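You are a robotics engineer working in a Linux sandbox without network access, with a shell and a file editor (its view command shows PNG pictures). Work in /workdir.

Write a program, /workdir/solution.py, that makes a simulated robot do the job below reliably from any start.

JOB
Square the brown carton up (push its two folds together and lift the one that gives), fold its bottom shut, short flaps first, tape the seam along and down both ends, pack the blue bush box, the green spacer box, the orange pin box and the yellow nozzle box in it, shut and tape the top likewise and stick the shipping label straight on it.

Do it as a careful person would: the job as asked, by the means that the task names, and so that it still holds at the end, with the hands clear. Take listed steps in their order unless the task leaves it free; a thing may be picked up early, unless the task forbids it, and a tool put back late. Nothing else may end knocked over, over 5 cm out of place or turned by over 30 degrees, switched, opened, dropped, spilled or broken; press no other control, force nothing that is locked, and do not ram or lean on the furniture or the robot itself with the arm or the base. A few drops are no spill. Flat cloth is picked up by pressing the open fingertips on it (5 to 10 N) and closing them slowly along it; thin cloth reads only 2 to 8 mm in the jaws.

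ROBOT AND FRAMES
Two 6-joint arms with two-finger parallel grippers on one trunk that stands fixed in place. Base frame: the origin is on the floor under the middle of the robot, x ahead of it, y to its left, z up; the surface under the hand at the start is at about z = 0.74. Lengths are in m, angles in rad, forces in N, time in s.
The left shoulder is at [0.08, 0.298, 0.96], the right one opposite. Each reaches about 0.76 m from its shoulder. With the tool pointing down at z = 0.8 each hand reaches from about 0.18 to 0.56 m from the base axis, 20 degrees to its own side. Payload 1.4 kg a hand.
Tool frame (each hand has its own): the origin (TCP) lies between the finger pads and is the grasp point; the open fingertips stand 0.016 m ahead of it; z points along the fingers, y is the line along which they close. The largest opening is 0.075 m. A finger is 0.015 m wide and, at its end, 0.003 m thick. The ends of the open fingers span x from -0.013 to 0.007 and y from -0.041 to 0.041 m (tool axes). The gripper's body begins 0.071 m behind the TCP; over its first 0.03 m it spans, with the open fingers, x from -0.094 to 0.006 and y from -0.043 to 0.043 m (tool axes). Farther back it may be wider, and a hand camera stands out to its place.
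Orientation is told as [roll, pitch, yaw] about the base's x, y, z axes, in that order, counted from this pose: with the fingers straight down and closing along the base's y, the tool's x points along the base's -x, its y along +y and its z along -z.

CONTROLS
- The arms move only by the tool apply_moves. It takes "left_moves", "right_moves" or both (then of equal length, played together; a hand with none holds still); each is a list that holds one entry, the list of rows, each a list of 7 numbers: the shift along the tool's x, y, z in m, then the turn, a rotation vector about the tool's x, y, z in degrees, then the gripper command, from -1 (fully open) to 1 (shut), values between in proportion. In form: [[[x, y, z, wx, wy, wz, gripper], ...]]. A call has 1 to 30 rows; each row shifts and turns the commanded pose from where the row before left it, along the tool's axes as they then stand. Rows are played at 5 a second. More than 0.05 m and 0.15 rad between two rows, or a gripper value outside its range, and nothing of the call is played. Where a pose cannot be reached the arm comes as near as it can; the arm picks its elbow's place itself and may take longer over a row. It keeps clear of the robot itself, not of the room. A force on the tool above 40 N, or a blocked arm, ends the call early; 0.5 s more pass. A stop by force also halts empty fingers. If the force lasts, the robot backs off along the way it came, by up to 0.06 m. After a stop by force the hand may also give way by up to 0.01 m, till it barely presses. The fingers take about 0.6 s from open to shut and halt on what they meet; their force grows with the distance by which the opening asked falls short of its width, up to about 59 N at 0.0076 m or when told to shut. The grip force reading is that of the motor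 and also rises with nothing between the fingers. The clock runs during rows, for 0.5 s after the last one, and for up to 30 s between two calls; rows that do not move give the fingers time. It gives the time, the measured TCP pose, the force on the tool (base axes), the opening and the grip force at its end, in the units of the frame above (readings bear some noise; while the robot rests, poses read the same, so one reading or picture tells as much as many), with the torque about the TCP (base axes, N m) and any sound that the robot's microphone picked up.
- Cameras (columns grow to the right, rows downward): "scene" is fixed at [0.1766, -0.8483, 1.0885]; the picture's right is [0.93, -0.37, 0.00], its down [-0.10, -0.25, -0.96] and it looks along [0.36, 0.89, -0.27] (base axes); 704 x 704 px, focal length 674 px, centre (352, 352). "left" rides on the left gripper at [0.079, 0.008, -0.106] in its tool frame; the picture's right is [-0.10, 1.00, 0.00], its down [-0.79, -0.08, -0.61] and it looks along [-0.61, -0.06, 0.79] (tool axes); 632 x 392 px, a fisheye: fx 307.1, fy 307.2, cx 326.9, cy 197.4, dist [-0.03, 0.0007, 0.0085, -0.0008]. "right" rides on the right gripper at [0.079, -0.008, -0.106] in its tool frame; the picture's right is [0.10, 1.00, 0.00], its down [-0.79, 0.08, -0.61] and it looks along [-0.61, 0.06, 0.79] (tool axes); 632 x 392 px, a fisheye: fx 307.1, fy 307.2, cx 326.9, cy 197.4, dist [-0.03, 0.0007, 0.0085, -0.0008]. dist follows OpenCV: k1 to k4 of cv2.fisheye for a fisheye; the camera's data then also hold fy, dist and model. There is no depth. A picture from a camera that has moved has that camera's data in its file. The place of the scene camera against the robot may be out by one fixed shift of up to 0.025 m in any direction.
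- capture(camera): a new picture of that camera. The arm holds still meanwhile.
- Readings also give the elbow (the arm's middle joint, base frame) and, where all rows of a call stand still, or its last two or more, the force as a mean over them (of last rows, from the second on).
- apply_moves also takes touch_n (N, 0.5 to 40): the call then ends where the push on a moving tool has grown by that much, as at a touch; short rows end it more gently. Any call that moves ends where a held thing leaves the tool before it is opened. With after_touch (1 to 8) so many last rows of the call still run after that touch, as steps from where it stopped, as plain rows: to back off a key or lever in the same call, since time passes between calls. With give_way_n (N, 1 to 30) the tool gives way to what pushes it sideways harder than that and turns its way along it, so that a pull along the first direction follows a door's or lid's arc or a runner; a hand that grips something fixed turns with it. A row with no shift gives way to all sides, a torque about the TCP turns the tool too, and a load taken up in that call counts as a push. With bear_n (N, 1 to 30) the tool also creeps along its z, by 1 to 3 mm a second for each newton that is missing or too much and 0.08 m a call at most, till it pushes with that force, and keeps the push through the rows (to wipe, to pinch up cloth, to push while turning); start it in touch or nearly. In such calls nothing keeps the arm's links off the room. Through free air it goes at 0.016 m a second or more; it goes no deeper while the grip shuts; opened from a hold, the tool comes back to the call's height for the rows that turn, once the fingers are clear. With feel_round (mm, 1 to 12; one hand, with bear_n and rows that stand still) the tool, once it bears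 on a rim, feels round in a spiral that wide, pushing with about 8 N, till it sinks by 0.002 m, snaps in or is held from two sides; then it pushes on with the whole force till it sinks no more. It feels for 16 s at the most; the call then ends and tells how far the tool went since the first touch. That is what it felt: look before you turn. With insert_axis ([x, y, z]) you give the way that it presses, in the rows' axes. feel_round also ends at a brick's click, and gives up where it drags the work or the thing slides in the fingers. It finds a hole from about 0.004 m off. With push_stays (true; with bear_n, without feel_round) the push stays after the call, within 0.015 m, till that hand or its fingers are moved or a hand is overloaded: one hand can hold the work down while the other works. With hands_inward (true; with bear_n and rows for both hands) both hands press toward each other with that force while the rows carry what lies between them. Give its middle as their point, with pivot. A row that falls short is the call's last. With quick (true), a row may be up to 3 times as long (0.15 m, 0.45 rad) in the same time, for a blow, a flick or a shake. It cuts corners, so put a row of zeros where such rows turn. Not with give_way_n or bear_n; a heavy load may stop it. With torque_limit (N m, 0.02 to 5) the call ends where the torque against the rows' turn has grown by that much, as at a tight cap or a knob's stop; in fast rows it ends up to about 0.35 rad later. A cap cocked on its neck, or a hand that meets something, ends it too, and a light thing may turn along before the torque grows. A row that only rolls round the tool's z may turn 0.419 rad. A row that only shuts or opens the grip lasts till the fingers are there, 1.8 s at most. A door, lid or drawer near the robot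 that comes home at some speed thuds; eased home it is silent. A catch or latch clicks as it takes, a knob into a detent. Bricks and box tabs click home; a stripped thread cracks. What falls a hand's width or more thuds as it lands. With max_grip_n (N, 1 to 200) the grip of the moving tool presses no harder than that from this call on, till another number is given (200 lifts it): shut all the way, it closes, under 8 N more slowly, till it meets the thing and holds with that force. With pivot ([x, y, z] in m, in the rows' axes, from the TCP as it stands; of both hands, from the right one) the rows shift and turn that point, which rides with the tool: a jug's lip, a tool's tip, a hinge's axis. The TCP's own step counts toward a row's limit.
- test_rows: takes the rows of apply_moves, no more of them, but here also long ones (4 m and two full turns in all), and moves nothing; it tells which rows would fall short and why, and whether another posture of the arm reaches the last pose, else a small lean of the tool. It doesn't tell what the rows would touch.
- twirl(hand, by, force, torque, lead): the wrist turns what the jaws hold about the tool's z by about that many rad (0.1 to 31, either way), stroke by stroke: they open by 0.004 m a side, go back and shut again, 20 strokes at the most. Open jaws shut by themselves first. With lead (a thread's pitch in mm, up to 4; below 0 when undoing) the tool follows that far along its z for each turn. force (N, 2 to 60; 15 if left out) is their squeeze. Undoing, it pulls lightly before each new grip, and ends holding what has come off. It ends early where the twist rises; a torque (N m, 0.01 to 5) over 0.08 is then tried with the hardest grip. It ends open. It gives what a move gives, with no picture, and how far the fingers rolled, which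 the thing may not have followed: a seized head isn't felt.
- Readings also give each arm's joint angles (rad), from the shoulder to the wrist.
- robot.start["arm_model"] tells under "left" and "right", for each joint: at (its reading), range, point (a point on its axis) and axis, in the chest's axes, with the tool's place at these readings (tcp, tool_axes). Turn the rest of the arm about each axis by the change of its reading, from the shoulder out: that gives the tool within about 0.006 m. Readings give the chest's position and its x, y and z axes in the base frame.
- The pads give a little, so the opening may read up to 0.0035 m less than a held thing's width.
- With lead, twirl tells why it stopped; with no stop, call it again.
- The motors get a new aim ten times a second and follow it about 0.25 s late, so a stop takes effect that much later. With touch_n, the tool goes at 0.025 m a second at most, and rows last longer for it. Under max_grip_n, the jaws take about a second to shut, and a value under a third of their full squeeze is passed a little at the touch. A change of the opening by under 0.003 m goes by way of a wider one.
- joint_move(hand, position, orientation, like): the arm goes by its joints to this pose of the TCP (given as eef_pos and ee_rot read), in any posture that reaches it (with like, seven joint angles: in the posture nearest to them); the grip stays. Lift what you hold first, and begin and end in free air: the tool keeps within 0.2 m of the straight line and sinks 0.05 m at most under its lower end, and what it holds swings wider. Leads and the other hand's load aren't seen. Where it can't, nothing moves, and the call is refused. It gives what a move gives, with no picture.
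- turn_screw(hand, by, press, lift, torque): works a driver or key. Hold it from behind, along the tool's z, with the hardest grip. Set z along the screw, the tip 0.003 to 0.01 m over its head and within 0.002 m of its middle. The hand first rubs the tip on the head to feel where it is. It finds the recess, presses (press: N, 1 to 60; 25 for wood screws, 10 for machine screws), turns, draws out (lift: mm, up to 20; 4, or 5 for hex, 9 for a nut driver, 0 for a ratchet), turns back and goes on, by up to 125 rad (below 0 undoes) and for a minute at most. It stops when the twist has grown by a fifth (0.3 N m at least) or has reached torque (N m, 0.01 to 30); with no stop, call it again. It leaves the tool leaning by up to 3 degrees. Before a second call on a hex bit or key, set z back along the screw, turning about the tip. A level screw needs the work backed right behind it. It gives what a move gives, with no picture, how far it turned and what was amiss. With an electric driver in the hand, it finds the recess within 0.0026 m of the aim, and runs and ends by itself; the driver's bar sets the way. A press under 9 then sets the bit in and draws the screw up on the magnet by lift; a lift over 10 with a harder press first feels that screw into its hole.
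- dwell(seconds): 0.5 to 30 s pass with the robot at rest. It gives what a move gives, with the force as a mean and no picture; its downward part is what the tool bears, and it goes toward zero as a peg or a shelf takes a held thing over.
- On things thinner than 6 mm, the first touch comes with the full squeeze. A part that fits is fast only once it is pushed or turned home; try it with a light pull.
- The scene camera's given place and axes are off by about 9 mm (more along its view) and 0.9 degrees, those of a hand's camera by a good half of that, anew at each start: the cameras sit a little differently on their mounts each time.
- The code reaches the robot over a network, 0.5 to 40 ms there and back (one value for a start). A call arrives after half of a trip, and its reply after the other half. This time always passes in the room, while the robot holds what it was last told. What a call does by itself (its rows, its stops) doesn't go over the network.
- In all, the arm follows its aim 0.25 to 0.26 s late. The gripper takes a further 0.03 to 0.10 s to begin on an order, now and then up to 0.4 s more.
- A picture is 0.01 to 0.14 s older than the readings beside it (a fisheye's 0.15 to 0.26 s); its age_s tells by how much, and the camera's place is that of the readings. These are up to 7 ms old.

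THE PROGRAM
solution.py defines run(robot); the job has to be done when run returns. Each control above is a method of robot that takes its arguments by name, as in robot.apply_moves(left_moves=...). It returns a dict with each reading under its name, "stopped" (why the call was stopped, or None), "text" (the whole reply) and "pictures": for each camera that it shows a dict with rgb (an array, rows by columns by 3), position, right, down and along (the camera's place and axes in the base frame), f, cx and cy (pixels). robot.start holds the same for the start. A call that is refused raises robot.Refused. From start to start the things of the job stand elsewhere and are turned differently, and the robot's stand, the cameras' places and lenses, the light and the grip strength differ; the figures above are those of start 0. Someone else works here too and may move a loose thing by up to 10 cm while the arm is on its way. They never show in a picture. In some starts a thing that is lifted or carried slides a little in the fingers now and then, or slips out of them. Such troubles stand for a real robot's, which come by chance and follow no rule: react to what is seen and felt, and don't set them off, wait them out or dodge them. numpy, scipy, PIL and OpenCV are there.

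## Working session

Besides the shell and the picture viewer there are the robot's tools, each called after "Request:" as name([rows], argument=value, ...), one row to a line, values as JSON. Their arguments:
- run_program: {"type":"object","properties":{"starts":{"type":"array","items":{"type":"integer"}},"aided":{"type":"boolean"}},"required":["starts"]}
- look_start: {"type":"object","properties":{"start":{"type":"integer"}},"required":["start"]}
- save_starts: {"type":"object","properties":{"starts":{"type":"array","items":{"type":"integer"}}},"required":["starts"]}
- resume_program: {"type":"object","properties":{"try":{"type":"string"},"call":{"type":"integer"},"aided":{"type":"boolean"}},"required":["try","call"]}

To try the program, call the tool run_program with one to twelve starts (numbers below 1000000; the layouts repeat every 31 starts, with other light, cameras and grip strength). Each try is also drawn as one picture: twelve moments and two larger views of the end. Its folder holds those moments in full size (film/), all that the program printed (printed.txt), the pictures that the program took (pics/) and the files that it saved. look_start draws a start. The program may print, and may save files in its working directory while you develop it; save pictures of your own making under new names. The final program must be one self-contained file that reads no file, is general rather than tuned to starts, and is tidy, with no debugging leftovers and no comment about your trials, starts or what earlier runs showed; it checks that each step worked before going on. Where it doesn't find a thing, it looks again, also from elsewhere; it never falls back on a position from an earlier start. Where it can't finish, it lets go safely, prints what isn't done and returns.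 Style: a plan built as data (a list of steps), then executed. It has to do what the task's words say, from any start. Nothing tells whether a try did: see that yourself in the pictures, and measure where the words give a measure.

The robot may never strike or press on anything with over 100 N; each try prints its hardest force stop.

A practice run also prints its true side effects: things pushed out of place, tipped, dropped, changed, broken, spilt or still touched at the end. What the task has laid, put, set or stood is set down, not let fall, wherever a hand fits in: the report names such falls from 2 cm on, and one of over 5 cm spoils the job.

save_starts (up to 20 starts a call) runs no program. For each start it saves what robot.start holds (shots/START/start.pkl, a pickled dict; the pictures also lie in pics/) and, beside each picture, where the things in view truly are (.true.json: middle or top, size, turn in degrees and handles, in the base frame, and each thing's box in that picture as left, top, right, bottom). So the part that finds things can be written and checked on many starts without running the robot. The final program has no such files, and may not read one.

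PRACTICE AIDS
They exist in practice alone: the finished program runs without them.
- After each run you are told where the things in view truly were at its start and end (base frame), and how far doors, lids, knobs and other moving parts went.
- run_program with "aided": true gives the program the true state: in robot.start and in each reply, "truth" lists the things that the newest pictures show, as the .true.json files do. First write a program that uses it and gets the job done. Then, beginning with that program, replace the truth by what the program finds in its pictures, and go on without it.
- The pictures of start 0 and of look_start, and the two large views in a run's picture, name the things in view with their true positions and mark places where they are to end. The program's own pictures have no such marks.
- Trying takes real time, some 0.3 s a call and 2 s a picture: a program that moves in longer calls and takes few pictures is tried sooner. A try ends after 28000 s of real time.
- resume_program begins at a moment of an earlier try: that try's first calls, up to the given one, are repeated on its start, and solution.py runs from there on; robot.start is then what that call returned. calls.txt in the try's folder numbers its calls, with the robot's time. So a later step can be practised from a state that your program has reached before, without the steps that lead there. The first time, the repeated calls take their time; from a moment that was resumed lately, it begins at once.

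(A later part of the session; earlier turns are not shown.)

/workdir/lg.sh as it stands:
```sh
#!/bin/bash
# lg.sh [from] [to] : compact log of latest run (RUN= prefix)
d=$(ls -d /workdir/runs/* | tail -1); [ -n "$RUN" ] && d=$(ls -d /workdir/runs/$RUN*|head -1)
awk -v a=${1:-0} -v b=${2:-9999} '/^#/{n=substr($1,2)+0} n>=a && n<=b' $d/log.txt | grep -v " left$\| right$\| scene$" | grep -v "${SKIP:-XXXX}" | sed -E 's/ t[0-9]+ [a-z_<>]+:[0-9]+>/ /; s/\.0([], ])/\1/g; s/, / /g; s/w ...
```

View /workdir/m.png

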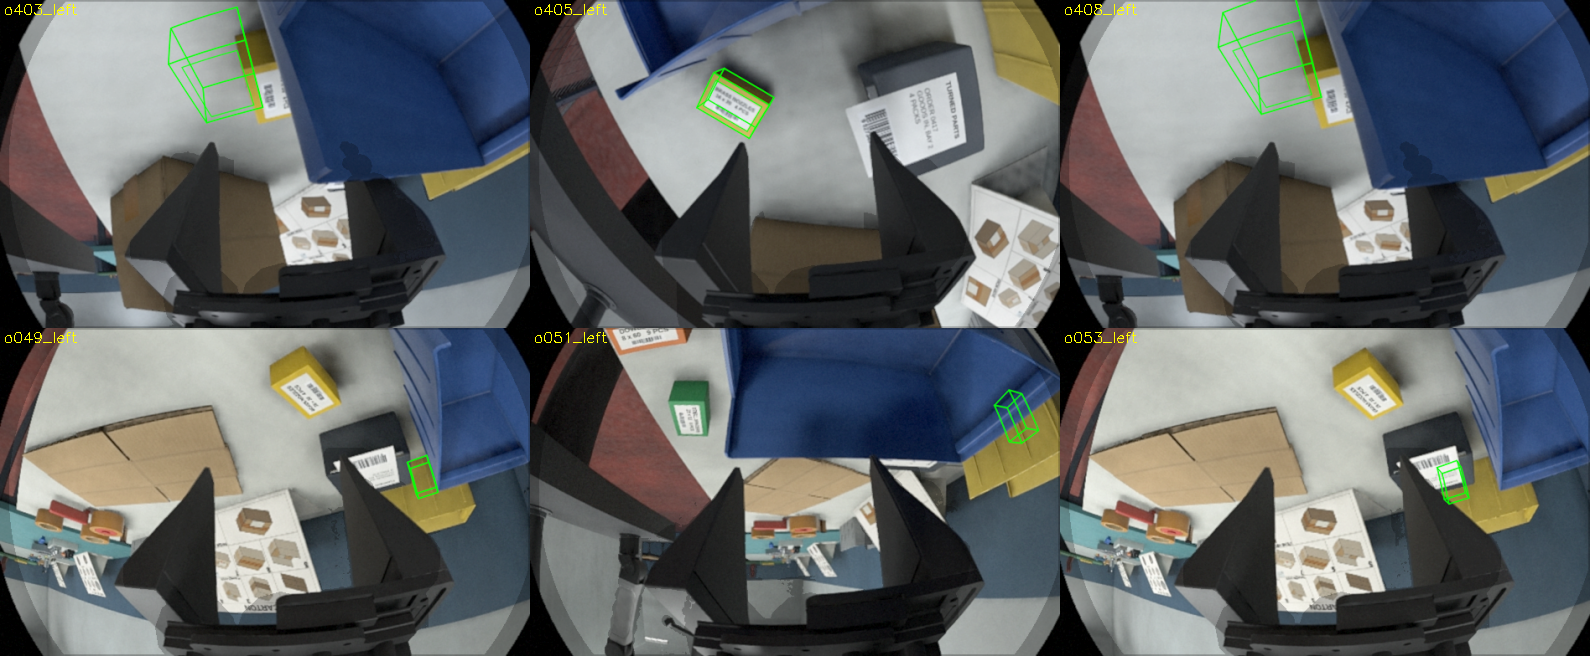

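```bash
cd /workdir && sed -n '1,400p' src/i_carton.py
```

```text
OPEN, SHUT = (0, 0, 0, 0), (90, 90, 90, 90)
SPRING_BACK = 50
SPRUNG = (*product((0, SPRING_BACK), (0,), repeat=2), (75, SPRING_BACK) * 2)
# The hand's lean and the fingertip's spot on the flat carton. The pads grip it up to about 35 degrees of lean.
SLIDING_STYLES = tuple(product((10, 20, 28, 34, 40), ((-0.02, 0.12), (-0.03, 0.17), (-0.09, 0.17))))
# How the carton rests: its turn, the height of its middle and the angles of its two sets of flaps.
ON_ITS_SIDE = (np.column_stack([EY, -EZ, -EX]), HALF_SHORT - 0.001, OPEN, OPEN)
CROSSWISE = (turn(EZ, -90), HALF_TUBE, OPEN, OPEN)
BOTTOM_UP = (np.eye(3), HALF_TUBE, SHUT, OPEN)
ON_ITS_END = (turn(EY, 90), HALF_LONG, SHUT, OPEN)
UPRIGHT = (np.eye(3), HALF_SHUT, OPEN, SHUT)


def first_good(rated, enough):
    """Of (rating, choice) pairs the first that is rated well enough, else the best."""
    best = (-np.inf, None)
    for pair in rated:
        best = pair if pair[0] > best[0] else best
        if best[0] >= enough:
            break
    return best


def best_of(hand, choices, track, obstacles=(), gap=0.0, enough=0.03):
    """The margin and the first choice whose track leaves the hand enough of it, else the one that leaves most."""
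    best = (-np.inf, None)
    for choice in choices:
        room, poses = np.inf, track(choice)
        for pose in poses[-1:] + poses[:-1]:
            room = min(room, margin(hand, pose, gap, obstacles))
            if room <= best[0]:
                break
        else:
            best = (room, choice)
        if best[0] >= enough:
            break
    return best


def look_round(job, target, step_back, free=HANDS):
    """Pictures from all cameras, after the free hands have stepped back so many times."""
    for h in free * (step_back > 0):
        job.go_and_see(h, target, 0.36, elsewhere=step_back > 1)
    return job.sight.look(*HANDS, "scene")


def fit_half_open(job, views):
    near = job.bench.flat
    shapes = [flat_shape((*(near @ (y * EY))[:2], near.yaw), wall, 15) for wall in (10, 25, 45, 70) for y in (-0.05, 0, 0.05)]
    for shape in shapes:
        job.sight.fit(views, [shape], (40, 20, 10, 5, 3))
    return max(shapes, key=lambda shape: shape.agreement)


def find_flat(job):
    """Find the carton that lies flat, or has sunk back from half open."""
    bench = job.bench
    for step_back in range(3):
        views = look_round(job, bench.flat.p, step_back)
        shape = job.spot("flat", views, None if step_back else bench.flat)
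        if not shape or shape.agreement < 0.7:
            shape = max(filter(None, (shape, fit_half_open(job, views))), key=lambda shape: shape.agreement)
        job.sight.fit(views, [shape], (5, 3))
        if shape.agreement > 0.55 and np.all(shape.doubt[:3] < (0.003, 0.003, 1)):
            bench.flat, bench.wall, bench.carton = shape.place, shape.values[3] * (shape.values[3] > 4), block_round(shape)
            return job.sight.heed(views)
    raise Failed("the flat carton is not to be seen")


def fit_carton(job, views, guess, *form, **spreads):
    """The carton's shape in the views; tries further guesses where the first one does not fit."""
    shifts = [(r * cos(a), r * sin(a), 0) for r in (0.045, 0.09) for a in range(0, 360, 60)]
    best = None
    for change in [(0, 0, 0), (0, 0, 20), (0, 0, -20)] + shifts:
        shape = carton_shape(vec(*guess.p[:2], guess.yaw) + change, *form, **spreads)
        job.sight.fit(views, [shape], (40, 20, 10, 5, 3))
        if best is None or shape.agreement > best.agreement:
            best = shape
        if best.agreement > 0.7:
            break
    return best


def locate_carton(job, target, fit, step_back=0, free=HANDS, views=None):
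    """The shape that `fit` finds in pictures of the target; None where it never fits well."""
    for step_back in range(step_back, 3):
        if step_back or not views:
            views = look_round(job, target, step_back, free)
        shape = fit(views)
        if shape.agreement > 0.5 and np.all(shape.doubt[:3] < (0.003, 0.003, 1.5)):
            job.bench.carton = block_round(shape)
            return shape
    return None


def find_carton(job, *guesses, **looking):
    """Find the standing carton and the angles of its upper flaps, which are expected as last seen or as in one of the guesses."""
    bench = job.bench
    lower, height = (SHUT, HALF_SHUT) if bench.bottom_down else (OPEN, HALF_TUBE)

    def with_flaps(views, angles):
        spread = 5 if angles is SHUT else np.where(np.abs(angles) < 12, 5, 20)
        return fit_carton(job, views, bench.standing, np.eye(3), height, angles, lower, bench.shear, 8.0, spread)

    def fit(views):
        shapes = (with_flaps(views, angles) for angles in guesses or [bench.flaps])
        return first_good(((shape.agreement, shape) for shape in shapes), 0.65 if SHUT in guesses else 1)[1]

    shape = locate_carton(job, vec(*bench.standing.p[:2], TABLE + height + 0.02), fit, **looking)
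    if not shape:
        raise Failed("the carton does not stand as it should")
    bench.standing, bench.shear, bench.flaps = shape.place.moved((height + HINGE) * EZ), shape.values[3], shape.values[4:8]


def find_resting(job, guess, form, **looking):
    shear = {"shear_spread": 20} if form[2] is OPEN else {}
    return locate_carton(job, vec(*guess.p[:2], TABLE + form[1] + 0.02), lambda views: fit_carton(job, views, guess, *form, **shear),
                         **looking)


def slide_flat(job):
    """With a fingertip of each hand on it, slide the flat carton to where both can reach its folds."""
    arms, bench = job.arms, job.bench
    goal = flat_of(bench.squaring)

    def on_flat(hand, place, style, z=0.01):
        lean, (x, y) = style
        return place @ fingertip(vec(x, y * SIDE[hand], z), hanging(bearing(hand, goal.p) - goal.toward(bench.flat, 0.5).yaw, lean))

    for _ in range(5):
        start = bench.flat
        if bench.wall or np.all(np.less(start.apart(goal), (0.02, 0.09))):
            return
        styles = {h: best_of(h, SLIDING_STYLES, lambda style: [on_flat(h, p, style, z) for p, z in ((start, 0.05), (goal, 0.01))],
                             bench.fixtures(), enough=0.015)[1] for h in HANDS}
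        job.travel_both({h: on_flat(h, start, styles[h], 0.07) for h in HANDS}, 0.0)
        find_flat(job)
        if start.apart(bench.flat)[0] < 0.02:
            way = [bench.flat.toward(goal, share) for share in np.linspace(0, 1, 6)]
            arms.play([{h: on_flat(h, way[0], styles[h]) for h in HANDS}]
                      + [{h: loaded(h, on_flat(h, place, styles[h], 0.007), -4 * EZ) for h in HANDS} for place in way[:1] + way]
                      + [{h: on_flat(h, goal, styles[h], z) for h in HANDS} for z in (0.01, 0.09)], speed=0.09)
            bench.flat = goal
            find_flat(job)
    raise Failed("the flat carton does not slide to its place")


def squeezing(tube, angle, force, off=-0.004, up=0.0, **pace):
    """The leg in which both hands push the folds together with the walls at `angle`.

    The left one also bears down, so that it does not slide up the rising wall."""
    pushes = {"left": -force * vec(0, 1, np.interp(angle, (7, 14, 32, 43, 55), (0.15, 0.45, 0.65, 0.6, 0))),
              "right": force * turn(EX, -0.42 * angle) @ EY}
    leg = {h: loaded(h, cradle(h, tube, angle, off, up), tube.R @ pushes[h]) for h in HANDS}
    return {**leg, **{h + "_gap": cradle_gap(h, angle) for h in HANDS}, **pace}


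def pop_open(job, force):
    """Push the folds together and lift the one that gives; tells whether it has given."""
    arms, wall = job.arms, job.bench.wall
    leg = partial(squeezing, tube_of(job.bench.flat))
    stages = ((4, 11, -0.004, 2), (7, force, -0.004, 3), (14, force - 1, -0.004, 3), (22, force - 3, -0.004, 3),
              (32, force - 6, -0.002, 4), (43, 9, 0, 1), (55, 6, 0, 1))
    stopped = arms.play([{**leg(wall, 0, 0.007, -0.004), "left_gap": WIDE_CRADLE, "right_gap": WIDE_CRADLE},
                         leg(wall, 0, up=-0.004, rows=4), leg(wall, 6, up=-0.003, rows=2)]
                        + [leg(angle, push, off, rows=rows) for angle, push, off, rows in stages if angle > wall], speed=0.08)
    span = np.linalg.norm(arms.pose("left") @ TIP - arms.pose("right") @ (TIP - arms.width("right") / 2 * EY))
    return not stopped and span < 0.385 and sum(arms.lag(h, arms.aim(h)) for h in HANDS) > 0.014


def raise_walls(job, tube):
    """Bring the walls upright, and the carton along to where the left hand has room to clamp it; returns that place."""
    def room(place):
        middle = place.moved(0.11 * EZ)
        return best_of("left", (30, 45, 60), lambda pitch: [clamp("left", middle, HALF_LONG + 0.025, pitch, 62)], obstacles)[0]

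    arms, obstacles = job.arms, job.bench.obstacles("carton")
    places = [tube @ Pose(-shift * EY) for shift in np.linspace(0, 0.06, 5)]
    goal = first_good(((room(place), place) for place in places), 0.012)[1]
    for stage in ((60, 6, 0.002), (70, 5, 0.002), (80, 4, 0.002), (88, 2, 0.002)):
        # The left fingertip may have ridden up the wall, where it would jam if it were forced down.
        ridden = (arms.pose("left") @ TIP)[2] - TABLE - 0.004
        if arms.play([{**squeezing(tube, *stage), "left": squeezing(tube, *stage, ridden)["left"]}], speed=0.06):
            return None
    along = [{"left": cradle("left", tube, 90, 0.006, 0.03)},
             {"left": cradle("left", goal, 90, -0.012, 0.03), "right": cradle("right", goal, 88, 0.002)}]
    away = [{"left": cradle("left", goal, 90, off, up)} for off, up in ((0.006, 0.035), (0.012, 0.06), (0.05, 0.14))]
    if arms.play(along + away, speed=0.1):
        return None
    job.bench.flat, job.bench.carton = flat_of(goal), Block(goal, (-HALF_TUBE, HALF_TUBE, -HALF_LONG, HALF_LONG, 0, 2 * HALF_SHORT))
    return goal


def lay_flat(job):
    """Let the walls down again and take the hands off."""
    leg = partial(squeezing, tube_of(job.bench.flat))
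    job.arms.play([leg(32, 0, 0.004), leg(14, 0, 0), leg(0, 0, 0.004, 0.003)], speed=0.08)
    job.arms.play([{h: job.arms.pose(h).moved(0.07 * EZ) for h in HANDS}], speed=0.08)


def fold_past_square(job, tube):
    """Fold the opened carton well past square, so that it springs back no further than that; returns its shape."""
    job.travel("left", resting("left"))
    over = [{"right": loaded("right", cradle("right", tube, angle), -3 * EZ)} for angle in (100, 112, 124, 132, 140)]
    back = [{"right": cradle("right", tube, *way)} for way in ((125,), (110,), (95,), (82, 0.008, 0.01), (72, 0.02, 0.06))]
    job.arms.play(over + [{**over[-1], "rows": 20}] + back, speed=0.1)
    return find_resting(job, tube, ON_ITS_SIDE, step_back=1)


def square_again(job, shape):
    """Fold the lying carton past square once more."""
    angle = 90 - shape.values[3]
    tube = shape.place @ Pose(HALF_SHORT * cos(angle) * EY)
    job.travel("right", cradle("right", tube, angle, 0.02, 0.05), cradle_gap("right", angle))
    job.arms.go("right", cradle("right", tube, angle, 0.004), *(cradle("right", tube, a) for a in np.linspace(angle, 90, 3)), speed=0.08)
    return fold_past_square(job, tube)


def square_up(job):
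    bench = job.bench
    for force in (18, 18, 20, 23, 26, 20):
        slide_flat(job)
        job.travel_both({h: cradle(h, tube_of(bench.flat), bench.wall, 0.007, 0.05) for h in HANDS}, WIDE_CRADLE)
        planned = bench.flat
        find_flat(job)
        if planned.apart(bench.flat)[0] > 0.02:
            continue
        tube = pop_open(job, force) and raise_walls(job, tube_of(bench.flat))
        if not tube:
            lay_flat(job)
        elif fold_past_square(job, tube):
            bench.flat = None
            return
        find_flat(job)
    raise Failed("the carton does not open")


def rolling(shape, start, end, obstacles):
    """The margin left and the hands' poses as they close in on the carton, roll it a quarter turn and leave it."""
    corners = start.inv() @ shape.build(shape.values)
    half = HALF_LONG if np.ptp(corners[:, 1]) > HALF_LONG + HALF_SHORT else HALF_SHORT
    way = [(start, 0, 0.022), (start, 0, 0)]
    for share in np.linspace(0, 1, 7):
        place = start.toward(end, share)
        place.p[2] = TABLE + 0.018 - np.min(corners @ turn(EY, 90 * share)[2])
        way.append((place, 90 * share, 0))
    way += [(end, 90, 0), (end, 90, 0.022)]

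    def track(hand, style):
        slant, pitch, share = style
        return [clamp(hand, place, half + off, pitch - share * rolled, slant) for place, rolled, off in way]

    best = {h: best_of(h, CLAMP_STYLES[h], partial(track, h), obstacles, CLAMP_GAPS[h], 0.015) for h in HANDS}
    return min(room for room, _ in best.values()), (end, {h: track(h, best[h][1]) for h in HANDS})


def roll(arms, tracks, force):
    """Clamp the carton, closing in further by what the hands found missing, and lead them along their tracks."""
    def across(leg):
        return leg["right"] @ TIP - leg["left"] @ TIP

    def clamping(leg, deeper=0.0, **pace):
        inward = {h: SIDE[h] * unit(across(leg)) for h in HANDS}
        return {**{h: loaded(h, leg[h].moved(deeper * inward[h]), force * inward[h]) for h in HANDS}, **pace}

    free = [dict(zip(tracks, poses)) for poses in zip(*tracks.values())]
    arms.play([free[1], clamping(free[1], rows=3)], speed=0.1)
    missing = np.linalg.norm(across(free[1])) - np.linalg.norm(across({h: arms.pose(h) for h in HANDS}))
    held = partial(clamping, deeper=np.clip(missing / 2, 0, 0.008))
    if arms.play([held(free[1], rows=2), *map(held, free[2:-2]), held(free[-2], speed=0.04), *free[-2:]], speed=0.1, spin=25):
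        apart = 0.025 * unit(arms.pose("left").p - arms.pose("right").p)
        arms.play([{h: arms.pose(h).moved(SIDE[h] * apart) for h in HANDS}], speed=0.03)


def landing_places(bench, goal):
    nearest = min(0, max(bench.edge + 0.1 - goal.p[0], -0.04))
    return [goal.moved(vec(x, y, 0)).turned(EZ, yaw) for x in (0, nearest) for y in (0, -0.035, -0.07) for yaw in (0, 10, -10)]


def tip_over(job, before, after, grip, goal):
    """Roll the carton a quarter turn away, about the left hand's fingertips, and set it down near the goal.

    `grip` is where the hands clamp it, from its middle. Returns its shape."""
    bench = job.bench
    obstacles, shape = bench.obstacles("carton"), find_resting(job, bench.carton.pose, before)

    def gripped(shape):
        return shape.place @ Pose(grip + vec(0, -grip[2] * sin(shape.values[3]) * (before is ON_ITS_SIDE), before[1]))

    for attempt in range(6):
        if shape and before is ON_ITS_SIDE and shape.values[3] > 7:
            shape = square_again(job, shape)
        if not shape:
            break
        start = gripped(shape)
        ends = (place @ Pose(turn(EY, 90) @ grip + after[1] * EZ) for place in landing_places(bench, goal))
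        end, tracks = first_good((rolling(shape, start, end, obstacles) for end in ends), 0.011)[1]
        job.travel_both({h: tracks[h][0] for h in HANDS}, CLAMP_GAPS)
        shape = find_resting(job, shape.place, before)
        if shape and np.all(np.less(start.apart(gripped(shape)), (0.01, 0.05))):
            roll(job.arms, {h: [gripped(shape) @ start.inv() @ pose if i < 3 else pose for i, pose in enumerate(tracks[h])]
                            for h in HANDS}, min(8 + attempt, 11))
            place = end @ Pose(-turn(EY, 90) @ grip - after[1] * EZ)
            bench.carton = block_round(carton_shape((*place.p[:2], place.yaw), *after))
            views = look_round(job, end.p, 1)
            fits = [fit_carton(job, views, place, *form, shear_spread=20) for form in (after, before)]
            turned = fits[0].agreement > fits[1].agreement
            shape = find_resting(job, place, after if turned else before, views=views)
            if shape and turned:
                return shape
    raise Failed("the carton cannot be turned")


def stand_bottom_up(job):
    bench = job.bench
    goal = placed(bench.work.p[0] + 0.01, (bench.carton.pose.p[1] + bench.work.p[1]) / 2, -12)
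    shape = tip_over(job, ON_ITS_SIDE, CROSSWISE, 0.02 * EZ, goal)
    bench.stand(shape.place.turned(EZ, -90).moved((HALF_TUBE + HINGE) * EZ), OPEN)


def turn_over(job):
    """Roll the carton onto its far end, and on from there onto its taped bottom."""
    bench, (x, y, _) = job.bench, job.bench.work.p
    tip_over(job, BOTTOM_UP, ON_ITS_END, 0.005 * EZ, placed(x + 0.025, y, -22))
    shape = tip_over(job, ON_ITS_END, UPRIGHT, -0.025 * EX, placed(x, y, -25))
    bench.bottom_down = True
    bench.stand(shape.place.moved((HALF_SHUT + HINGE) * EZ), OPEN)
```

```bash
cd /workdir && RUN=102_start1 W=150 ./lg.sh 327 372 | grep -v "travel\|^#[0-9]* :78" | sed 's/bbf.*rw/rw/' | cut -c1-135; RUN=102_start145 W=70 ./lg.sh 263 267; grep "fit white" runs/102_start130/log.txt
```

```text
   fit card [437 -129] [-24 2 90 90 90 89 -0 -1 -2 -1] a0.84 n588
2.01 2.00 1.93 1.97 1.87 1.81 1.77 1.74 1.74 1.69 1.91 4.98 2.19 2.07 2.09 1.64 1.53 1.51 contrast
#333 t525 :3 c[399 -207 876] t90 in[433 -127 921] y-23 lbf=94 rw=88
== 7 turn the carton over
   fit card [437 -129] [-24 2 90 89 90 89 -0 -1 -1 -1] a0.85 n583
   fit card [435 -127] [-23 2 90 90 90 90 0 1 -1 0] a0.84 n462
#343 :269 |l [452 -17 870] F[4 -1 -1] |r [395 -219 884] F[0 -1 1] w60 c[399 -203 877] t90 in[434 -124 921] y-24 rw=88
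#344 :272 |l [436 -6 858] F[-2 1 2] |r [420 -216 866] F[-3 1 2] w60 c[440 -201 876] t90 in[451 -115 921] y-7 rw=88
#345 :272 |l [448 22 853] F[0 0 -1] |r [413 -241 862] F[-1 1 0] w60 c[440 -201 876] t90 in[451 -115 921] y-7 rw=88
   fit card [463 -129] [-9 4 91 91 90 90 0 0 -2 3] a0.38 n513
   fit card [466 -129] [-7 3 90 91 90 90 0 0 -1 2] a0.34 n495
   fit card [463 -128] [-9 4 91 91 90 90 0 0 -2 3] a0.39 n510
   fit card [463 -128] [-9 4 91 91 90 90 0 0 -2 3] a0.39 n509
   fit card [468 -130] [-5 4 90 93 90 90 0 -1 1 1] a0.34 n519
   fit card [468 -132] [-4 4 92 94 90 90 0 -0 2 2] a0.30 n550
   fit card [522 -119] [-6 -3 90 90 89 90 0 -1 0 -0] a0.39 n513
   fit card [453 -118] [-6 3 90 90 87 89 -1 -1 -0 -2] a0.90 n592
   fit card [453 -118] [-6 3 90 90 90 89 -1 -1 -0 -2] a0.89 n576
   fit card [452 -117] [-8 2 90 90 90 90 -2 -2 1 1] a0.75 n389
#360 :269 |l [439 -1 874] F[0 0 0] |r [438 -214 882] F[0 0 1] w60 c[439 -199 876] t90 in[451 -113 921] y-8 lbf=93 rw=88
#361 :272 |l [448 20 853] F[0 0 0] |r [414 -242 863] F[-2 1 0] w60 c[423 -201 876] t90 in[441 -116 921] y-12 lbf=93 rw=88
   fit card [451 -137] [-12 5 95 90 90 90 0 -0 -1 2] a0.34 n475
   fit card [452 -133] [-12 4 89 93 90 90 0 -0 -1 2] a0.33 n478
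   fit card [512 -126] [-11 -4 90 90 90 90 0 -3 -0 0] a0.40 n519
   fit card [444 -118] [-11 3 90 89 90 89 -0 -2 -0 -2] a0.90 n531
   fit card [444 -118] [-11 3 90 89 90 88 -0 -2 -0 -2] a0.91 n530
#263 :279 |l [466 -80 958] F[-5 4 -1] c[381 -197 876] t90 in[421 -121 
#264 :280 |l [459 -82 942] F[-5 5 26] c[378 -203 876] t90 in[419 -126 
#265 :280 |l [465 -92 955] F[0 0 10] w0.4 c[378 -206 876] t90 in[419 -
#266 :280 |r [227 -14 1074] F[-3 1 3] w21.7 c[378 -206 876] t90 in[419
#267 :249 |r [214 -6 1105] F[0 -2 -6] w21.7 c[378 -206 876] t90 in[419
   fit white [616 -32] [26.0, 1.0] a0.43 n49
   fit white [-5 -15] [-6.726, 27.875] a0.32 n63
   fit white [393 -184] [-19.0, 1.0] a0.94 n74
```

```bash
cd /workdir; wc -l src/*.py; cat src/f_bench.py
```

```text
   361 src/a_motion.py
   102 src/b_camera.py
   232 src/c_fit.py
   155 src/d_things.py
    70 src/e_poses.py
   175 src/f_bench.py
   187 src/g_job.py
   113 src/h_boxes.py
   329 src/i_carton.py
   210 src/j_flaps.py
   325 src/k_tape.py
    46 src/l_pack.py
   171 src/m_label.py
    36 src/z_plan.py
  2512 total


class Block:
    """A cuboid to keep clear of."""

    def __init__(self, pose, bounds):
        self.pose, self.bounds = pose, vec(*bounds)
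        self.local = pose.inv()

    def clearance(self, balls):
        at = self.local @ balls[:, :3]
        beyond = np.maximum(self.bounds[::2] - at, at - self.bounds[1::2])
        return np.min(np.linalg.norm(np.maximum(beyond, 0), axis=1) + np.minimum(beyond.max(1), 0) - balls[:, 3])

    def rim(self):
        """Points round its sides, as balls without size."""
        corners = rectangle(*self.bounds[:5])
        points = np.linspace(corners, np.roll(corners, 1, 0), 4, endpoint=False).reshape(-1, 3) + 0.005 * EZ
        return np.c_[self.pose @ points, np.zeros(len(points))]


def box_block(place, size):
    return Block(place, (*box_area(size), 0, size[2]))


def block_round(shape):
    corners = shape.place.inv() @ shape.build(shape.values)
    return Block(shape.place, np.c_[corners.min(0) - 0.003, corners.max(0) + 0.003].ravel())


def flat_block(place):
    return Block(place, (-HALF_TUBE, HALF_TUBE, -HALF_FLAT, HALF_FLAT, 0, 0.012))


def standing_block(place, spare=0.0, height=0.19):
    return Block(placed(*place.p[:2], place.yaw), (*grown(box_area((2 * HALF_LONG, 2 * HALF_SHORT)), spare), 0, height))


def tube_of(flat):
    return flat.moved(flat.R @ EY * (HALF_FLAT - LONG / 2 - 0.002))


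def flat_of(tube):
    return tube.moved(tube.p - tube_of(tube).p)


class Bench:
    """What is known of the table and the things on it, and where there is room."""

    def __init__(self):
        self.edge = self.end = None
        self.bin = self.roll = self.feeder = self.gun = self.gun_home = self.gun_taken = self.flat = None
        self.boxes, self.sizes, self.label_up = {}, dict(BOXES), dict.fromkeys(BOXES, True)
        self.carton = self.standing = self.flaps = None
        self.bottom_down, self.wall, self.shear = False, 0.0, 0.0
        self.squaring = self.work = None

    def stand(self, place, flaps):
        """Note where the carton stands (the middle of its upper opening, x along it) and its upper flaps' angles."""
        self.standing, self.flaps = place, flaps
        self.carton = standing_block(place, 0.004, place.p[2] + max(0.015, FLAP * cos(min(flaps))) + 0.004 - TABLE)

    def named(self):
        found = {"table": Block(Pose(), (self.edge, 1.5, -1, 1, 0, TABLE - 0.003)),
                 "stand": Block(Pose(), (-0.3, 0.165, -0.445, 0.445, 0, 0.868)),
                 "mast": Block(Pose(), (-0.07, 0, -0.03, 0.03, 0.8, 1.8)),
                 "board": Block(Pose((self.edge + 0.455, 0, TABLE), turn(EY, 25)), (0, 0.1, -0.6, 0.3, 0, 0.4)),
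                 "bin": Block(self.bin, BIN), "feeder": Block(self.feeder, FEEDER),
                 "label": Block(self.feeder, (*LABEL, FEEDER[5] - 0.01, FEEDER[5])),
                 "rolls": Block(self.roll, ROLLS),
                 "gun": self.gun and Block(self.gun, (HUB[0] - 0.05, 0.19, -0.045, 0.08, 0, 0.058)),
                 "handle": self.gun and Block(self.gun, (HANDLE[0], 0.25, -0.04, 0.01, 0, 0.05)),
                 "carton": self.carton}
        found.update({name: box_block(place, self.sizes[name]) for name, place in self.boxes.items()})
        return found

    def obstacles(self, *skip):
        return [thing for name, thing in self.named().items() if thing and name not in skip]

    def fixtures(self):
        return self.obstacles("table", "carton", *BOXES)

    def choose_places(self):
        """Pick where the carton is squared up, and where it is folded, taped and packed."""
        fixed, x = self.fixtures(), max(0.39, self.edge + 0.12)

        def squaring_room(tube):
            hands = [min(margin(h, cradle(h, tube, angle, 0.008), CRADLE_GAP, fixed) for angle in (0, 22, 45)) for h in HANDS]
            hands += [max(margin(h, clamp(h, tube.moved(0.11 * EZ), HALF_LONG + 0.025, 60, slant), 0.05, fixed)
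                          for slant in (40, 55)) for h in HANDS]
            rims = [chain((-HALF_TUBE, y, z, 0), (HALF_TUBE, y, z, 0), 8)
                    for y, z in ((-0.3, 0.01), (0.12, 0.01), (0.2, 0.07), (0.255, 0.11))]
            swept = carried(tube, np.vstack(rims))
            rooms = np.minimum(hands + [thing.clearance(swept) for thing in fixed], 0.025)
            return rooms.sum() + 3 * rooms.min() - 0.05 * np.hypot(*(tube.p[:2] - (x + 0.02, -0.17))) - 2e-4 * abs(tube.yaw)

        self.squaring = max((placed(x + ahead, y, yaw) for ahead in (-0.02, 0, 0.02) for yaw in (-14, -7, 0, 7)
                             for y in np.arange(-0.24, 0, 0.02)), key=squaring_room)

        def work_room(place):
            rim = standing_block(place).rim() + (0, 0, 0.04, 0)
            near = min(thing.clearance(rim) for thing in fixed)
            stretch = np.linalg.norm((place.p - shoulder("left"))[:2])
            return min(near, 0.05) - max(stretch - 0.548, 0) - 0.2 * abs(place.p[1] + 0.12)

        self.work = max((placed(max(0.41, x - 0.01), y, -28) for y in np.arange(-0.14, -0.04, 0.01)), key=work_room)

    def work_space(self):
        """The room that the carton will sweep."""
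        swept = [standing_block(self.work, 0.03)]
        if self.flat:
            goal, stood = flat_of(self.squaring), self.squaring.turned(EZ, -90)
            swept += [flat_block(self.flat.toward(goal, share)) for share in (0.3, 0.6)]
            swept += [flat_block(goal.moved(0.045 * goal.R[:, 1]))]
            swept += [standing_block(stood.toward(self.work, share), 0.015) for share in (0, 0.3, 0.6, 0.8)]
        return swept

    def grasps(self, hand, name, place, ways, obstacles):
        """Yield the ways to take a box, best first: the pose, the gap and how the box then sits."""
        width = self.sizes[name][1]
        for (least, most), (_, take, hold) in product(((0.2, 9), (0.08, 0.2)), box_grips(self.sizes[name], ways)):
            pose = place @ take
            if least < joint_room(hand, pose) <= most:
                for gap in (min(OPENING, width + 0.026), width + 0.015):
                    if all(clearance(hand, backed_off(pose, d), gap, obstacles) > 0.003 for d in (0, 0.03, 0.07)):
                        yield pose, gap, hold
                        break

    def in_the_way(self, name, place, spare=0.0):
        rim = box_block(place, self.sizes[name]).rim()
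        return min(zone.clearance(rim) for zone in self.work_space()) < spare

    def handy(self, name, place, ways=PACKING_WAYS):
        """Whether a box there can later be taken for packing."""
        return any(self.grasps("left", name, place, ways, self.obstacles("carton", name) + [standing_block(self.work, 0.01)]))

    def parking_places(self, name):
        """Yield free places for a box: roomy ones first, and of those the ones furthest out of the way."""
        others = self.obstacles("table", name)
        spots = product(np.arange(self.edge + 0.045, 0.62, 0.0125), np.arange(-0.05, self.end - 0.035, 0.0125))
        spots = sorted(spots, key=lambda s: np.hypot(s[0] - self.edge - 0.07, s[1] - self.end + 0.04))
        for (least, most), (x, y), yaw in product(((0.022, 1), (0.011, 0.022)), spots, (0, -30, -60, 25)):
            place = placed(x, y, yaw)
            rim = box_block(place, self.sizes[name]).rim()
            if (least < min(thing.clearance(rim) for thing in others) <= most and not self.in_the_way(name, place, 0.01)
                    and self.handy(name, place, PACKING_WAYS[:1])):
                yield place

    def relay_places(self):
        """Places on the flat carton where the right hand can leave a box for the left."""
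        return [placed(*(self.flat @ vec(x, y, 0))[:2], yaw, TABLE + 0.01)
                for y in (0.14, 0.11) for x in (-0.03, 0.02, 0.07) for yaw in (0, 15, 30)]

    def route_for(self, name, hand):
        """A grasp of the box and a place where that hand can set it down, or None."""
        obstacles = self.obstacles(name)
        places = list(islice(self.parking_places(name), 60))
        if hand == "right":
            places = self.relay_places() if places and self.flat and self.boxes[name].p[2] == TABLE else []
        for pose, gap, hold in self.grasps(hand, name, self.boxes[name], ANY_WAYS, obstacles):
            for place in places:
                if all(margin(hand, backed_off(place @ hold, d), self.sizes[name][1] + 0.014, obstacles) > 0.006
                       for d in (0.004, 0.05)):
                    return (pose, gap, hold), place
        return None


def clearance(hand, pose, gap, obstacles):
    balls = arm_balls(hand, pose, round(gap, 3))
    return min([thing.clearance(balls) for thing in obstacles] + [body_gap(hand, pose, gripper_balls(0.0))])


def margin(hand, pose, gap, obstacles):
    """The lesser of the clearance and the room in the joints, a radian counting as 0.1 m."""
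    return min(0.1 * joint_room(hand, pose), clearance(hand, pose, gap, obstacles))
```

```bash
cd /workdir; cat src/g_job.py src/h_boxes.py
```

```text
# Place, yaw, lean and roll of the left and the right hand for each pair of survey pictures.
SURVEY = (((0.27, 0.26, 1.0, 0, 0, 0), (0.27, -0.14, 1.0, 0, 0, 0)),
          ((0.29, 0.07, 1.0, -10, 0, 0), (0.32, -0.51, 1.0, 0, 5, 0)),
          ((0.42, 0.2, 0.98, -75, 0, 0), (0.42, -0.32, 0.98, 75, 0, 0)),
          ((0.5, 0.1, 0.96, -25, 20, 0), (0.5, -0.2, 0.96, 15, 20, 0)),
          ((0.36, 0.0, 0.94, 60, 10, 0), (0.38, -0.3, 0.94, -70, 10, 0)),
          ((0.4, 0.12, 0.95, -10, 10, -35), (0.4, -0.28, 0.95, 0, 10, 35)))


def resting(hand):
    return Pose((0.27, 0.33 * SIDE[hand], 1.02), hanging(-15 * SIDE[hand], 15))


def steepest(profile, first):
    """Where a profile, sampled from `first` on, rises most."""
    return first + CELL * (np.argmax(np.convolve(profile, np.repeat((1, -1), 8), "valid")) + 7.5)


class Job:
    """The robot with what it knows; moves it through free air and finds things."""

    def __init__(self, robot):
        self.arms = Arms(robot)
        self.sight = Sight(self.arms)
        self.bench = Bench()
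        self.loads = dict.fromkeys(HANDS)

    def balls(self, hand, pose):
        balls = arm_balls(hand, pose, round(max(self.arms.gap[hand], self.arms.width(hand)), 3))
        return balls if self.loads[hand] is None else np.vstack([balls, carried(pose, self.loads[hand])])

    def route(self, hand, goal):
        """The poses by way of which the hand gets to the goal with most room."""
        obstacles, other = self.bench.obstacles(), HANDS[hand == "left"]
        other_arm = self.balls(other, self.arms.aim(other))

        def room(q):
            pose = arm_pose(hand, q)
            balls = self.balls(hand, pose)
            own = min(body_gap(hand, pose, part) for part in (gripper_balls(0.0), self.loads[hand]) if part is not None)
            return np.array([thing.clearance(balls) for thing in obstacles] + [ball_gap(balls, other_arm) - 0.01, own])

        def lifted(pose, up, back):
            return reachable_angles(hand, pose.moved(up * EZ - back * turn(EZ, bearing(hand, pose.p)) @ EX))

        ways = ((0, 0), (0.06, 0), (0.13, 0.02), (0.05, 0.09), (0.22, 0.05), (0.16, 0.14), (0.32, 0.1))
        stops = [lifted(pose, *way) for pose in (self.arms.aim(hand), goal) for way in ways]
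        first, last = 0, len(ways)
        at_ends = [room(stops[first]), room(stops[last])]

        @lru_cache(maxsize=None)
        def lack(a, b):
            worst = 0.0
            for q in np.linspace(stops[a], stops[b], 2 + int(np.abs(stops[a] - stops[b]).max() / 0.07)):
                wanted = [np.minimum(rooms - 0.002 + 0.05 * np.abs(q - stops[end]).max(), 0.025)
                          for rooms, end in zip(at_ends, (first, last))]
                worst = max(worst, np.max(np.minimum(*wanted) - room(q)))
            return worst

        best = None
        for a, b in sorted(product(range(last), range(last, 2 * last)), key=sum):
            short = max(lack(first, a), lack(a, b), lack(b, last))
            if best is None or short < best[0] - 0.001:
                best = (short, a, b)
            if short < 0.001:
                break
        return [arm_pose(hand, stops[i]) for i in best[1:] if i not in (first, last)] + [goal]

    def travel(self, hand, goal, gap=None):
        """Move through free air; after a knock, rise and try again. Ends early where a load slips out."""
        arms = self.arms
        for _ in range(3):
            legs = [{hand: pose} for pose in self.route(hand, goal)]
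            if gap is not None:
                legs[-1][hand + "_gap"] = gap
            if not arms.swing(*legs) or arms.lag(hand, goal) < 0.015 or self.has_lost(hand):
                return
            arms.go(hand, arms.aim(hand).moved(vec(-0.01, 0.02 * SIDE[hand], 0.05)), speed=0.1)
        raise Failed(f"the {hand} arm is held up on its way")

    def travel_both(self, goals, gaps):
        """Move one hand after the other, first the one that is more in the other's way."""
        def room(hand):
            other = HANDS[hand == "left"]
            return min(ball_gap(self.balls(hand, goals[hand]), self.balls(other, self.arms.aim(other))), 0.08)

        order = sorted(HANDS, key=room, reverse=True)
        if room(order[0]) < 0.025:
            self.travel(order[1], resting(order[1]))
        for h in order:
            self.travel(h, goals[h], gaps[h] if isinstance(gaps, dict) else gaps)

    def has_lost(self, hand):
        told = "left the tool" in (self.arms.last.get("stopped") or "")
        return self.loads[hand] is not None and (told or self.arms.width(hand) < 0.012)

    def go_and_see(self, hand, target, distance, elsewhere=False):
        """Bring the hand to where its camera has a good view of the target."""
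        now, other = self.arms.aim(hand).p, HANDS[hand == "left"]
        obstacles, other_arm = self.bench.obstacles(), self.balls(other, self.arms.aim(other))
        choices = []
        for radius, aside, z in product((0.2, 0.28, 0.36, 0.44), (0, 20, -20, 40, -40, 60, -60), (-0.04, 0.03, 0.1)):
            place = shoulder(hand) + turn(EZ, bearing(hand, target) + aside) @ vec(radius, 0, z)
            pose, poor = watching(hand, target, place)
            poor += 3 * abs(np.linalg.norm(pose @ CAMERA - target) - distance) + 2 * max(0, 0.05 - SIDE[hand] * place[1])
            choices.append((poor - z + elsewhere * (np.linalg.norm(place - now) < 0.11), pose))
        for _, pose in sorted(choices, key=lambda choice: choice[0]):
            balls = self.balls(hand, pose)
            if min(thing.clearance(balls) for thing in obstacles) > 0.03 and ball_gap(balls, other_arm) > 0.05:
                return self.travel(hand, pose)
        return None

    def pattern(self, name, floor=TABLE):
        """What to search for: layers, the shape to fit, the yaws to try and the least score."""
        if name in BOXES:
            form = (name, self.bench.sizes[name], self.bench.label_up[name], floor)
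            return box_layers(*form), partial(box_shape, *form), range(0, 180, 12), 0.25
        return {"flat": (flat_layers(), flat_shape, range(-60, 61, 5), 0.4),
                "gun": (gun_layers(), gun_shape, range(-180, 180, 6), 0.25),
                "feeder": (feeder_layers(), feeder_shape, range(-90, 91, 8), 0.2)}[name]

    def spot(self, name, views, near=None, within=0.13):
        """The thing's shape as the views show it, or None."""
        layers, shape_at, yaws, least = self.pattern(name, TABLE if near is None else near.p[2])
        region = WORKTOP
        if near is not None:
            shape = shape_at((*near.p[:2], near.yaw))
            self.sight.fit(views, [shape], (20, 10, 5, 3))
            if shape.agreement > 0.7:
                return shape
            region = grown(np.repeat(near.p[:2], 2), within + 1.42 * max(np.abs(layer[3]).max() for layer in layers))
            region = (max(region[0], self.bench.edge - 0.01), *region[1:])
        values, score = search([v for v in views if v.name in HANDS], layers, region, yaws)
        shape = shape_at(values)
        self.sight.fit(views, [shape])
        return shape if score > least and shape.agreement > 0.35 else None

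    def find(self, name, hand, near):
        """Where the thing is: looks from where the hand stands, then from further back."""
        views = []
        for distance in (None, 0.28, 0.34, 0.4):
            if distance:
                self.go_and_see(hand, near.p, distance, elsewhere=True)
            views += self.sight.look(hand)
            shape = self.spot(name, views[-1:], near) or (distance and self.spot(name, views))
            if shape:
                return placed(*shape.values, near.p[2])
        raise Failed(f"the {name} {'box ' * (name in BOXES)}is not to be seen")


def survey(job):
    """Look the table over, learn how the cameras and joints are off, and find everything."""
    arms, sight, bench = job.arms, job.sight, job.bench
    views = []
    for pair in SURVEY:
        poses = {h: Pose(p[:3], turn(EX, p[5]) @ hanging(*p[3:5])) for h, p in zip(HANDS, pair)}
        arms.swing({**poses, "left_gap": OPENING, "right_gap": OPENING})
        views += sight.look(*HANDS)
    arms.swing({h: resting(h) for h in HANDS})
    scene, fingers = sight.look("scene"), [finger_shape(h) for h in HANDS]
    sight.fit(views, fingers, (30, 15, 6, 3), learn=True)
    values, _ = search(views, flat_layers(), WORKTOP, range(-60, 61, 5))
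    sight.fit(views + scene, fingers + [flat_shape(values)], (30, 15, 8, 4), learn=True)
    for view in views + scene:
        sight.hide_arms(view)
    shapes = {name: job.spot(name, views) for name in ("flat", "gun", "feeder", *BOXES)}
    for hand, y in (("left", 0.3), ("left", 0.05), ("right", -0.55), ("right", -0.25)):
        if not all(shapes.values()):
            arms.swing({hand: watching(hand, vec(0.6, y, TABLE), vec(0.4, y, 1.02))[0]})
            views += sight.look(hand)
            arms.swing({hand: resting(hand)})
            shapes = {name: shape or job.spot(name, views[-1:]) or job.spot(name, views) for name, shape in shapes.items()}
    if not all(shapes.values()):
        raise Failed("not found: " + ", ".join(name for name in shapes if not shapes[name]))
    sight.fit(views + scene, fingers + list(shapes.values()), (8, 4, 3), learn=True)
    bench.flat, bench.feeder = shapes["flat"].place, shapes["feeder"].place
    bench.gun = shapes["gun"].place
    bench.boxes = {name: shapes[name].place for name in BOXES}
    bench.carton = flat_block(bench.flat)
    bench.bin = placed(*search(views, bin_layers(), WORKTOP, range(-20, 21, 10))[0])
    bench.edge = steepest(evidence(views, "white", level_grid((0.15, 0.45, -0.6, 0.3), TABLE)).mean(0), 0.15)
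    strip = level_grid((bench.edge + 0.01, bench.edge + 0.15, 0.25, 0.65), TABLE)
    bench.end = steepest(-evidence(views, "white", strip).mean(1), 0.25)
    bench.roll = placed(*search(views, roll_layers(), (bench.edge, bench.edge + 0.28, -0.95, bench.gun.p[1] - 0.1), [0])[0])
    bench.choose_places()


BOX_GRIP = 25


def box_balls(size):
    """Balls that fill a box, about the middle of its underside."""
    radius = min(size[1:]) / 2
    x, y = size[0] / 2 - 0.7 * radius, size[1] / 2 - 0.7 * radius
    return np.array([(a * x, b * y, radius, radius) for a in (-1, 0, 1) for b in (-1, 1)])


def holds_box(job, hand, name):
    return -0.007 < job.arms.width(hand) - job.bench.sizes[name][1] < 0.011


def spot_tumbled(job, name, views, near):
    """The shape of a box that may lie on any of its sides, or None."""
    bench, (a, b, c) = job.bench, BOXES[name]
    found = []
    for form in (((a, b, c), True), ((a, b, c), False), ((a, c, b), False), ((b, c, a), False)):
        bench.sizes[name], bench.label_up[name] = form
        shape = job.spot(name, views, near, 0.25)
        found.append((shape.agreement + 0.05 * form[1] if shape else 0, form, shape))
    agreement, (bench.sizes[name], bench.label_up[name]), shape = max(found, key=lambda entry: entry[0])
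    return shape if agreement > 0.5 else None


def find_fallen(job, hand, name, taken, missed):
    """Look for a box that has slipped out of the fingers between where it was taken and where it was missed."""
    for count, share in enumerate((0.5, 0, 1, 0.5, 0.5)):
        near = placed(*(taken + share * (missed - taken))[:2], 0)
        job.go_and_see(hand, near.p, 0.28 + 0.03 * count, elsewhere=count > 0)
        views = job.sight.look(hand)
        shape = spot_tumbled(job, name, views, near)
        if shape:
            job.go_and_see(hand, shape.place.p, 0.27, elsewhere=True)
            shape = spot_tumbled(job, name, views + job.sight.look(hand), shape.place)
        if shape:
            job.bench.boxes[name] = shape.place
            return
    raise Failed(f"the {name} box has slipped out and is not to be seen")


def take_box(job, hand, name, grasp):
    """Grip and lift the box; False where it has been moved meanwhile or does not stay in the fingers."""
    arms, bench = job.arms, job.bench
    pose, gap, hold = grasp
    planned = bench.boxes[name]
    job.travel(hand, backed_off(pose, 0.07), gap)
    seen = job.find(name, hand, planned)
    bench.boxes[name] = seen = placed(*seen.p[:2], planned.yaw + wrap(seen.yaw - planned.yaw, 180), seen.p[2])
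    shift, angle = planned.apart(seen)
    if shift > 0.012 or angle > 0.14 or arms.aim(hand).apart(pose)[0] > 0.08:
        return False
    pose = seen @ planned.inv() @ pose
    if not arms.go(hand, backed_off(pose, 0.04), pose, speed=0.1):
        arms.play([{hand + "_gap": 0.0}], max_grip_n=BOX_GRIP)
    if holds_box(job, hand, name):
        arms.go(hand, pose.moved(0.012 * EZ), backed_off(pose, 0.03).moved(0.012 * EZ), speed=0.1)
    if not holds_box(job, hand, name):
        if arms.width(hand) > 0.027:
            arms.go(hand, pose.moved(0.012 * EZ), pose, touch_n=8)
        arms.play([{hand + "_gap": gap, "rows": 3}, {hand: backed_off(pose, 0.07)}])
        find_fallen(job, hand, name, seen.p, seen.p)
        return False
    job.loads[hand] = carried(hold.inv(), box_balls(bench.sizes[name]))
    del bench.boxes[name]
    return True


def set_box(job, hand, name, way):
    """Carry the held box through the given poses to its place and let go; False where it slips out."""
    arms, bench = job.arms, job.bench
    moves = (partial(job.travel, hand, way[0]),
             partial(arms.go, hand, *way[1:-1], way[-1].moved(0.016 * EZ), speed=0.1),
             partial(arms.go, hand, way[-1].moved(-0.004 * EZ), touch_n=10))
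    for move in moves:
        if holds_box(job, hand, name):
            move()
    arrived = holds_box(job, hand, name)
    job.loads[hand] = None
    arms.play([{hand + "_gap": bench.sizes[name][1] + 0.014, "rows": 3}] + [{hand: pose} for pose in way[-2::-1]] * arrived,
              speed=0.12, max_grip_n=200)
    return arrived


def shift_a_box(job, names):
    """Move one of the named boxes to a better place; False where there is no way to."""
    bench = job.bench
    routes = ((hand, name, bench.route_for(name, hand)) for hand, name in product(HANDS, names))
    hand, name, route = next((found for found in routes if found[2]), (None, None, None))
    if not route:
        return False
    grasp, place = route
    job.travel(HANDS[hand == "left"], resting(HANDS[hand == "left"]))
    if take_box(job, hand, name, grasp):
        if set_box(job, hand, name, [backed_off(place @ grasp[2], d) for d in (0.055, 0)]):
            bench.boxes[name] = place
        else:
            find_fallen(job, hand, name, grasp[0].p, job.arms.pose(hand).p)
    return True


def make_room(job):
    """Set aside the boxes that lie where the carton needs room, or where they could not be taken later."""
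    bench = job.bench
    for _ in range(16):
        if not shift_a_box(job, [name for name, place in bench.boxes.items()
                                 if bench.in_the_way(name, place) or not bench.handy(name, place)]):
            break
    if any(bench.in_the_way(name, place, -0.01) for name, place in bench.boxes.items()):
        raise Failed("there is no way to clear the boxes away from the carton")
```

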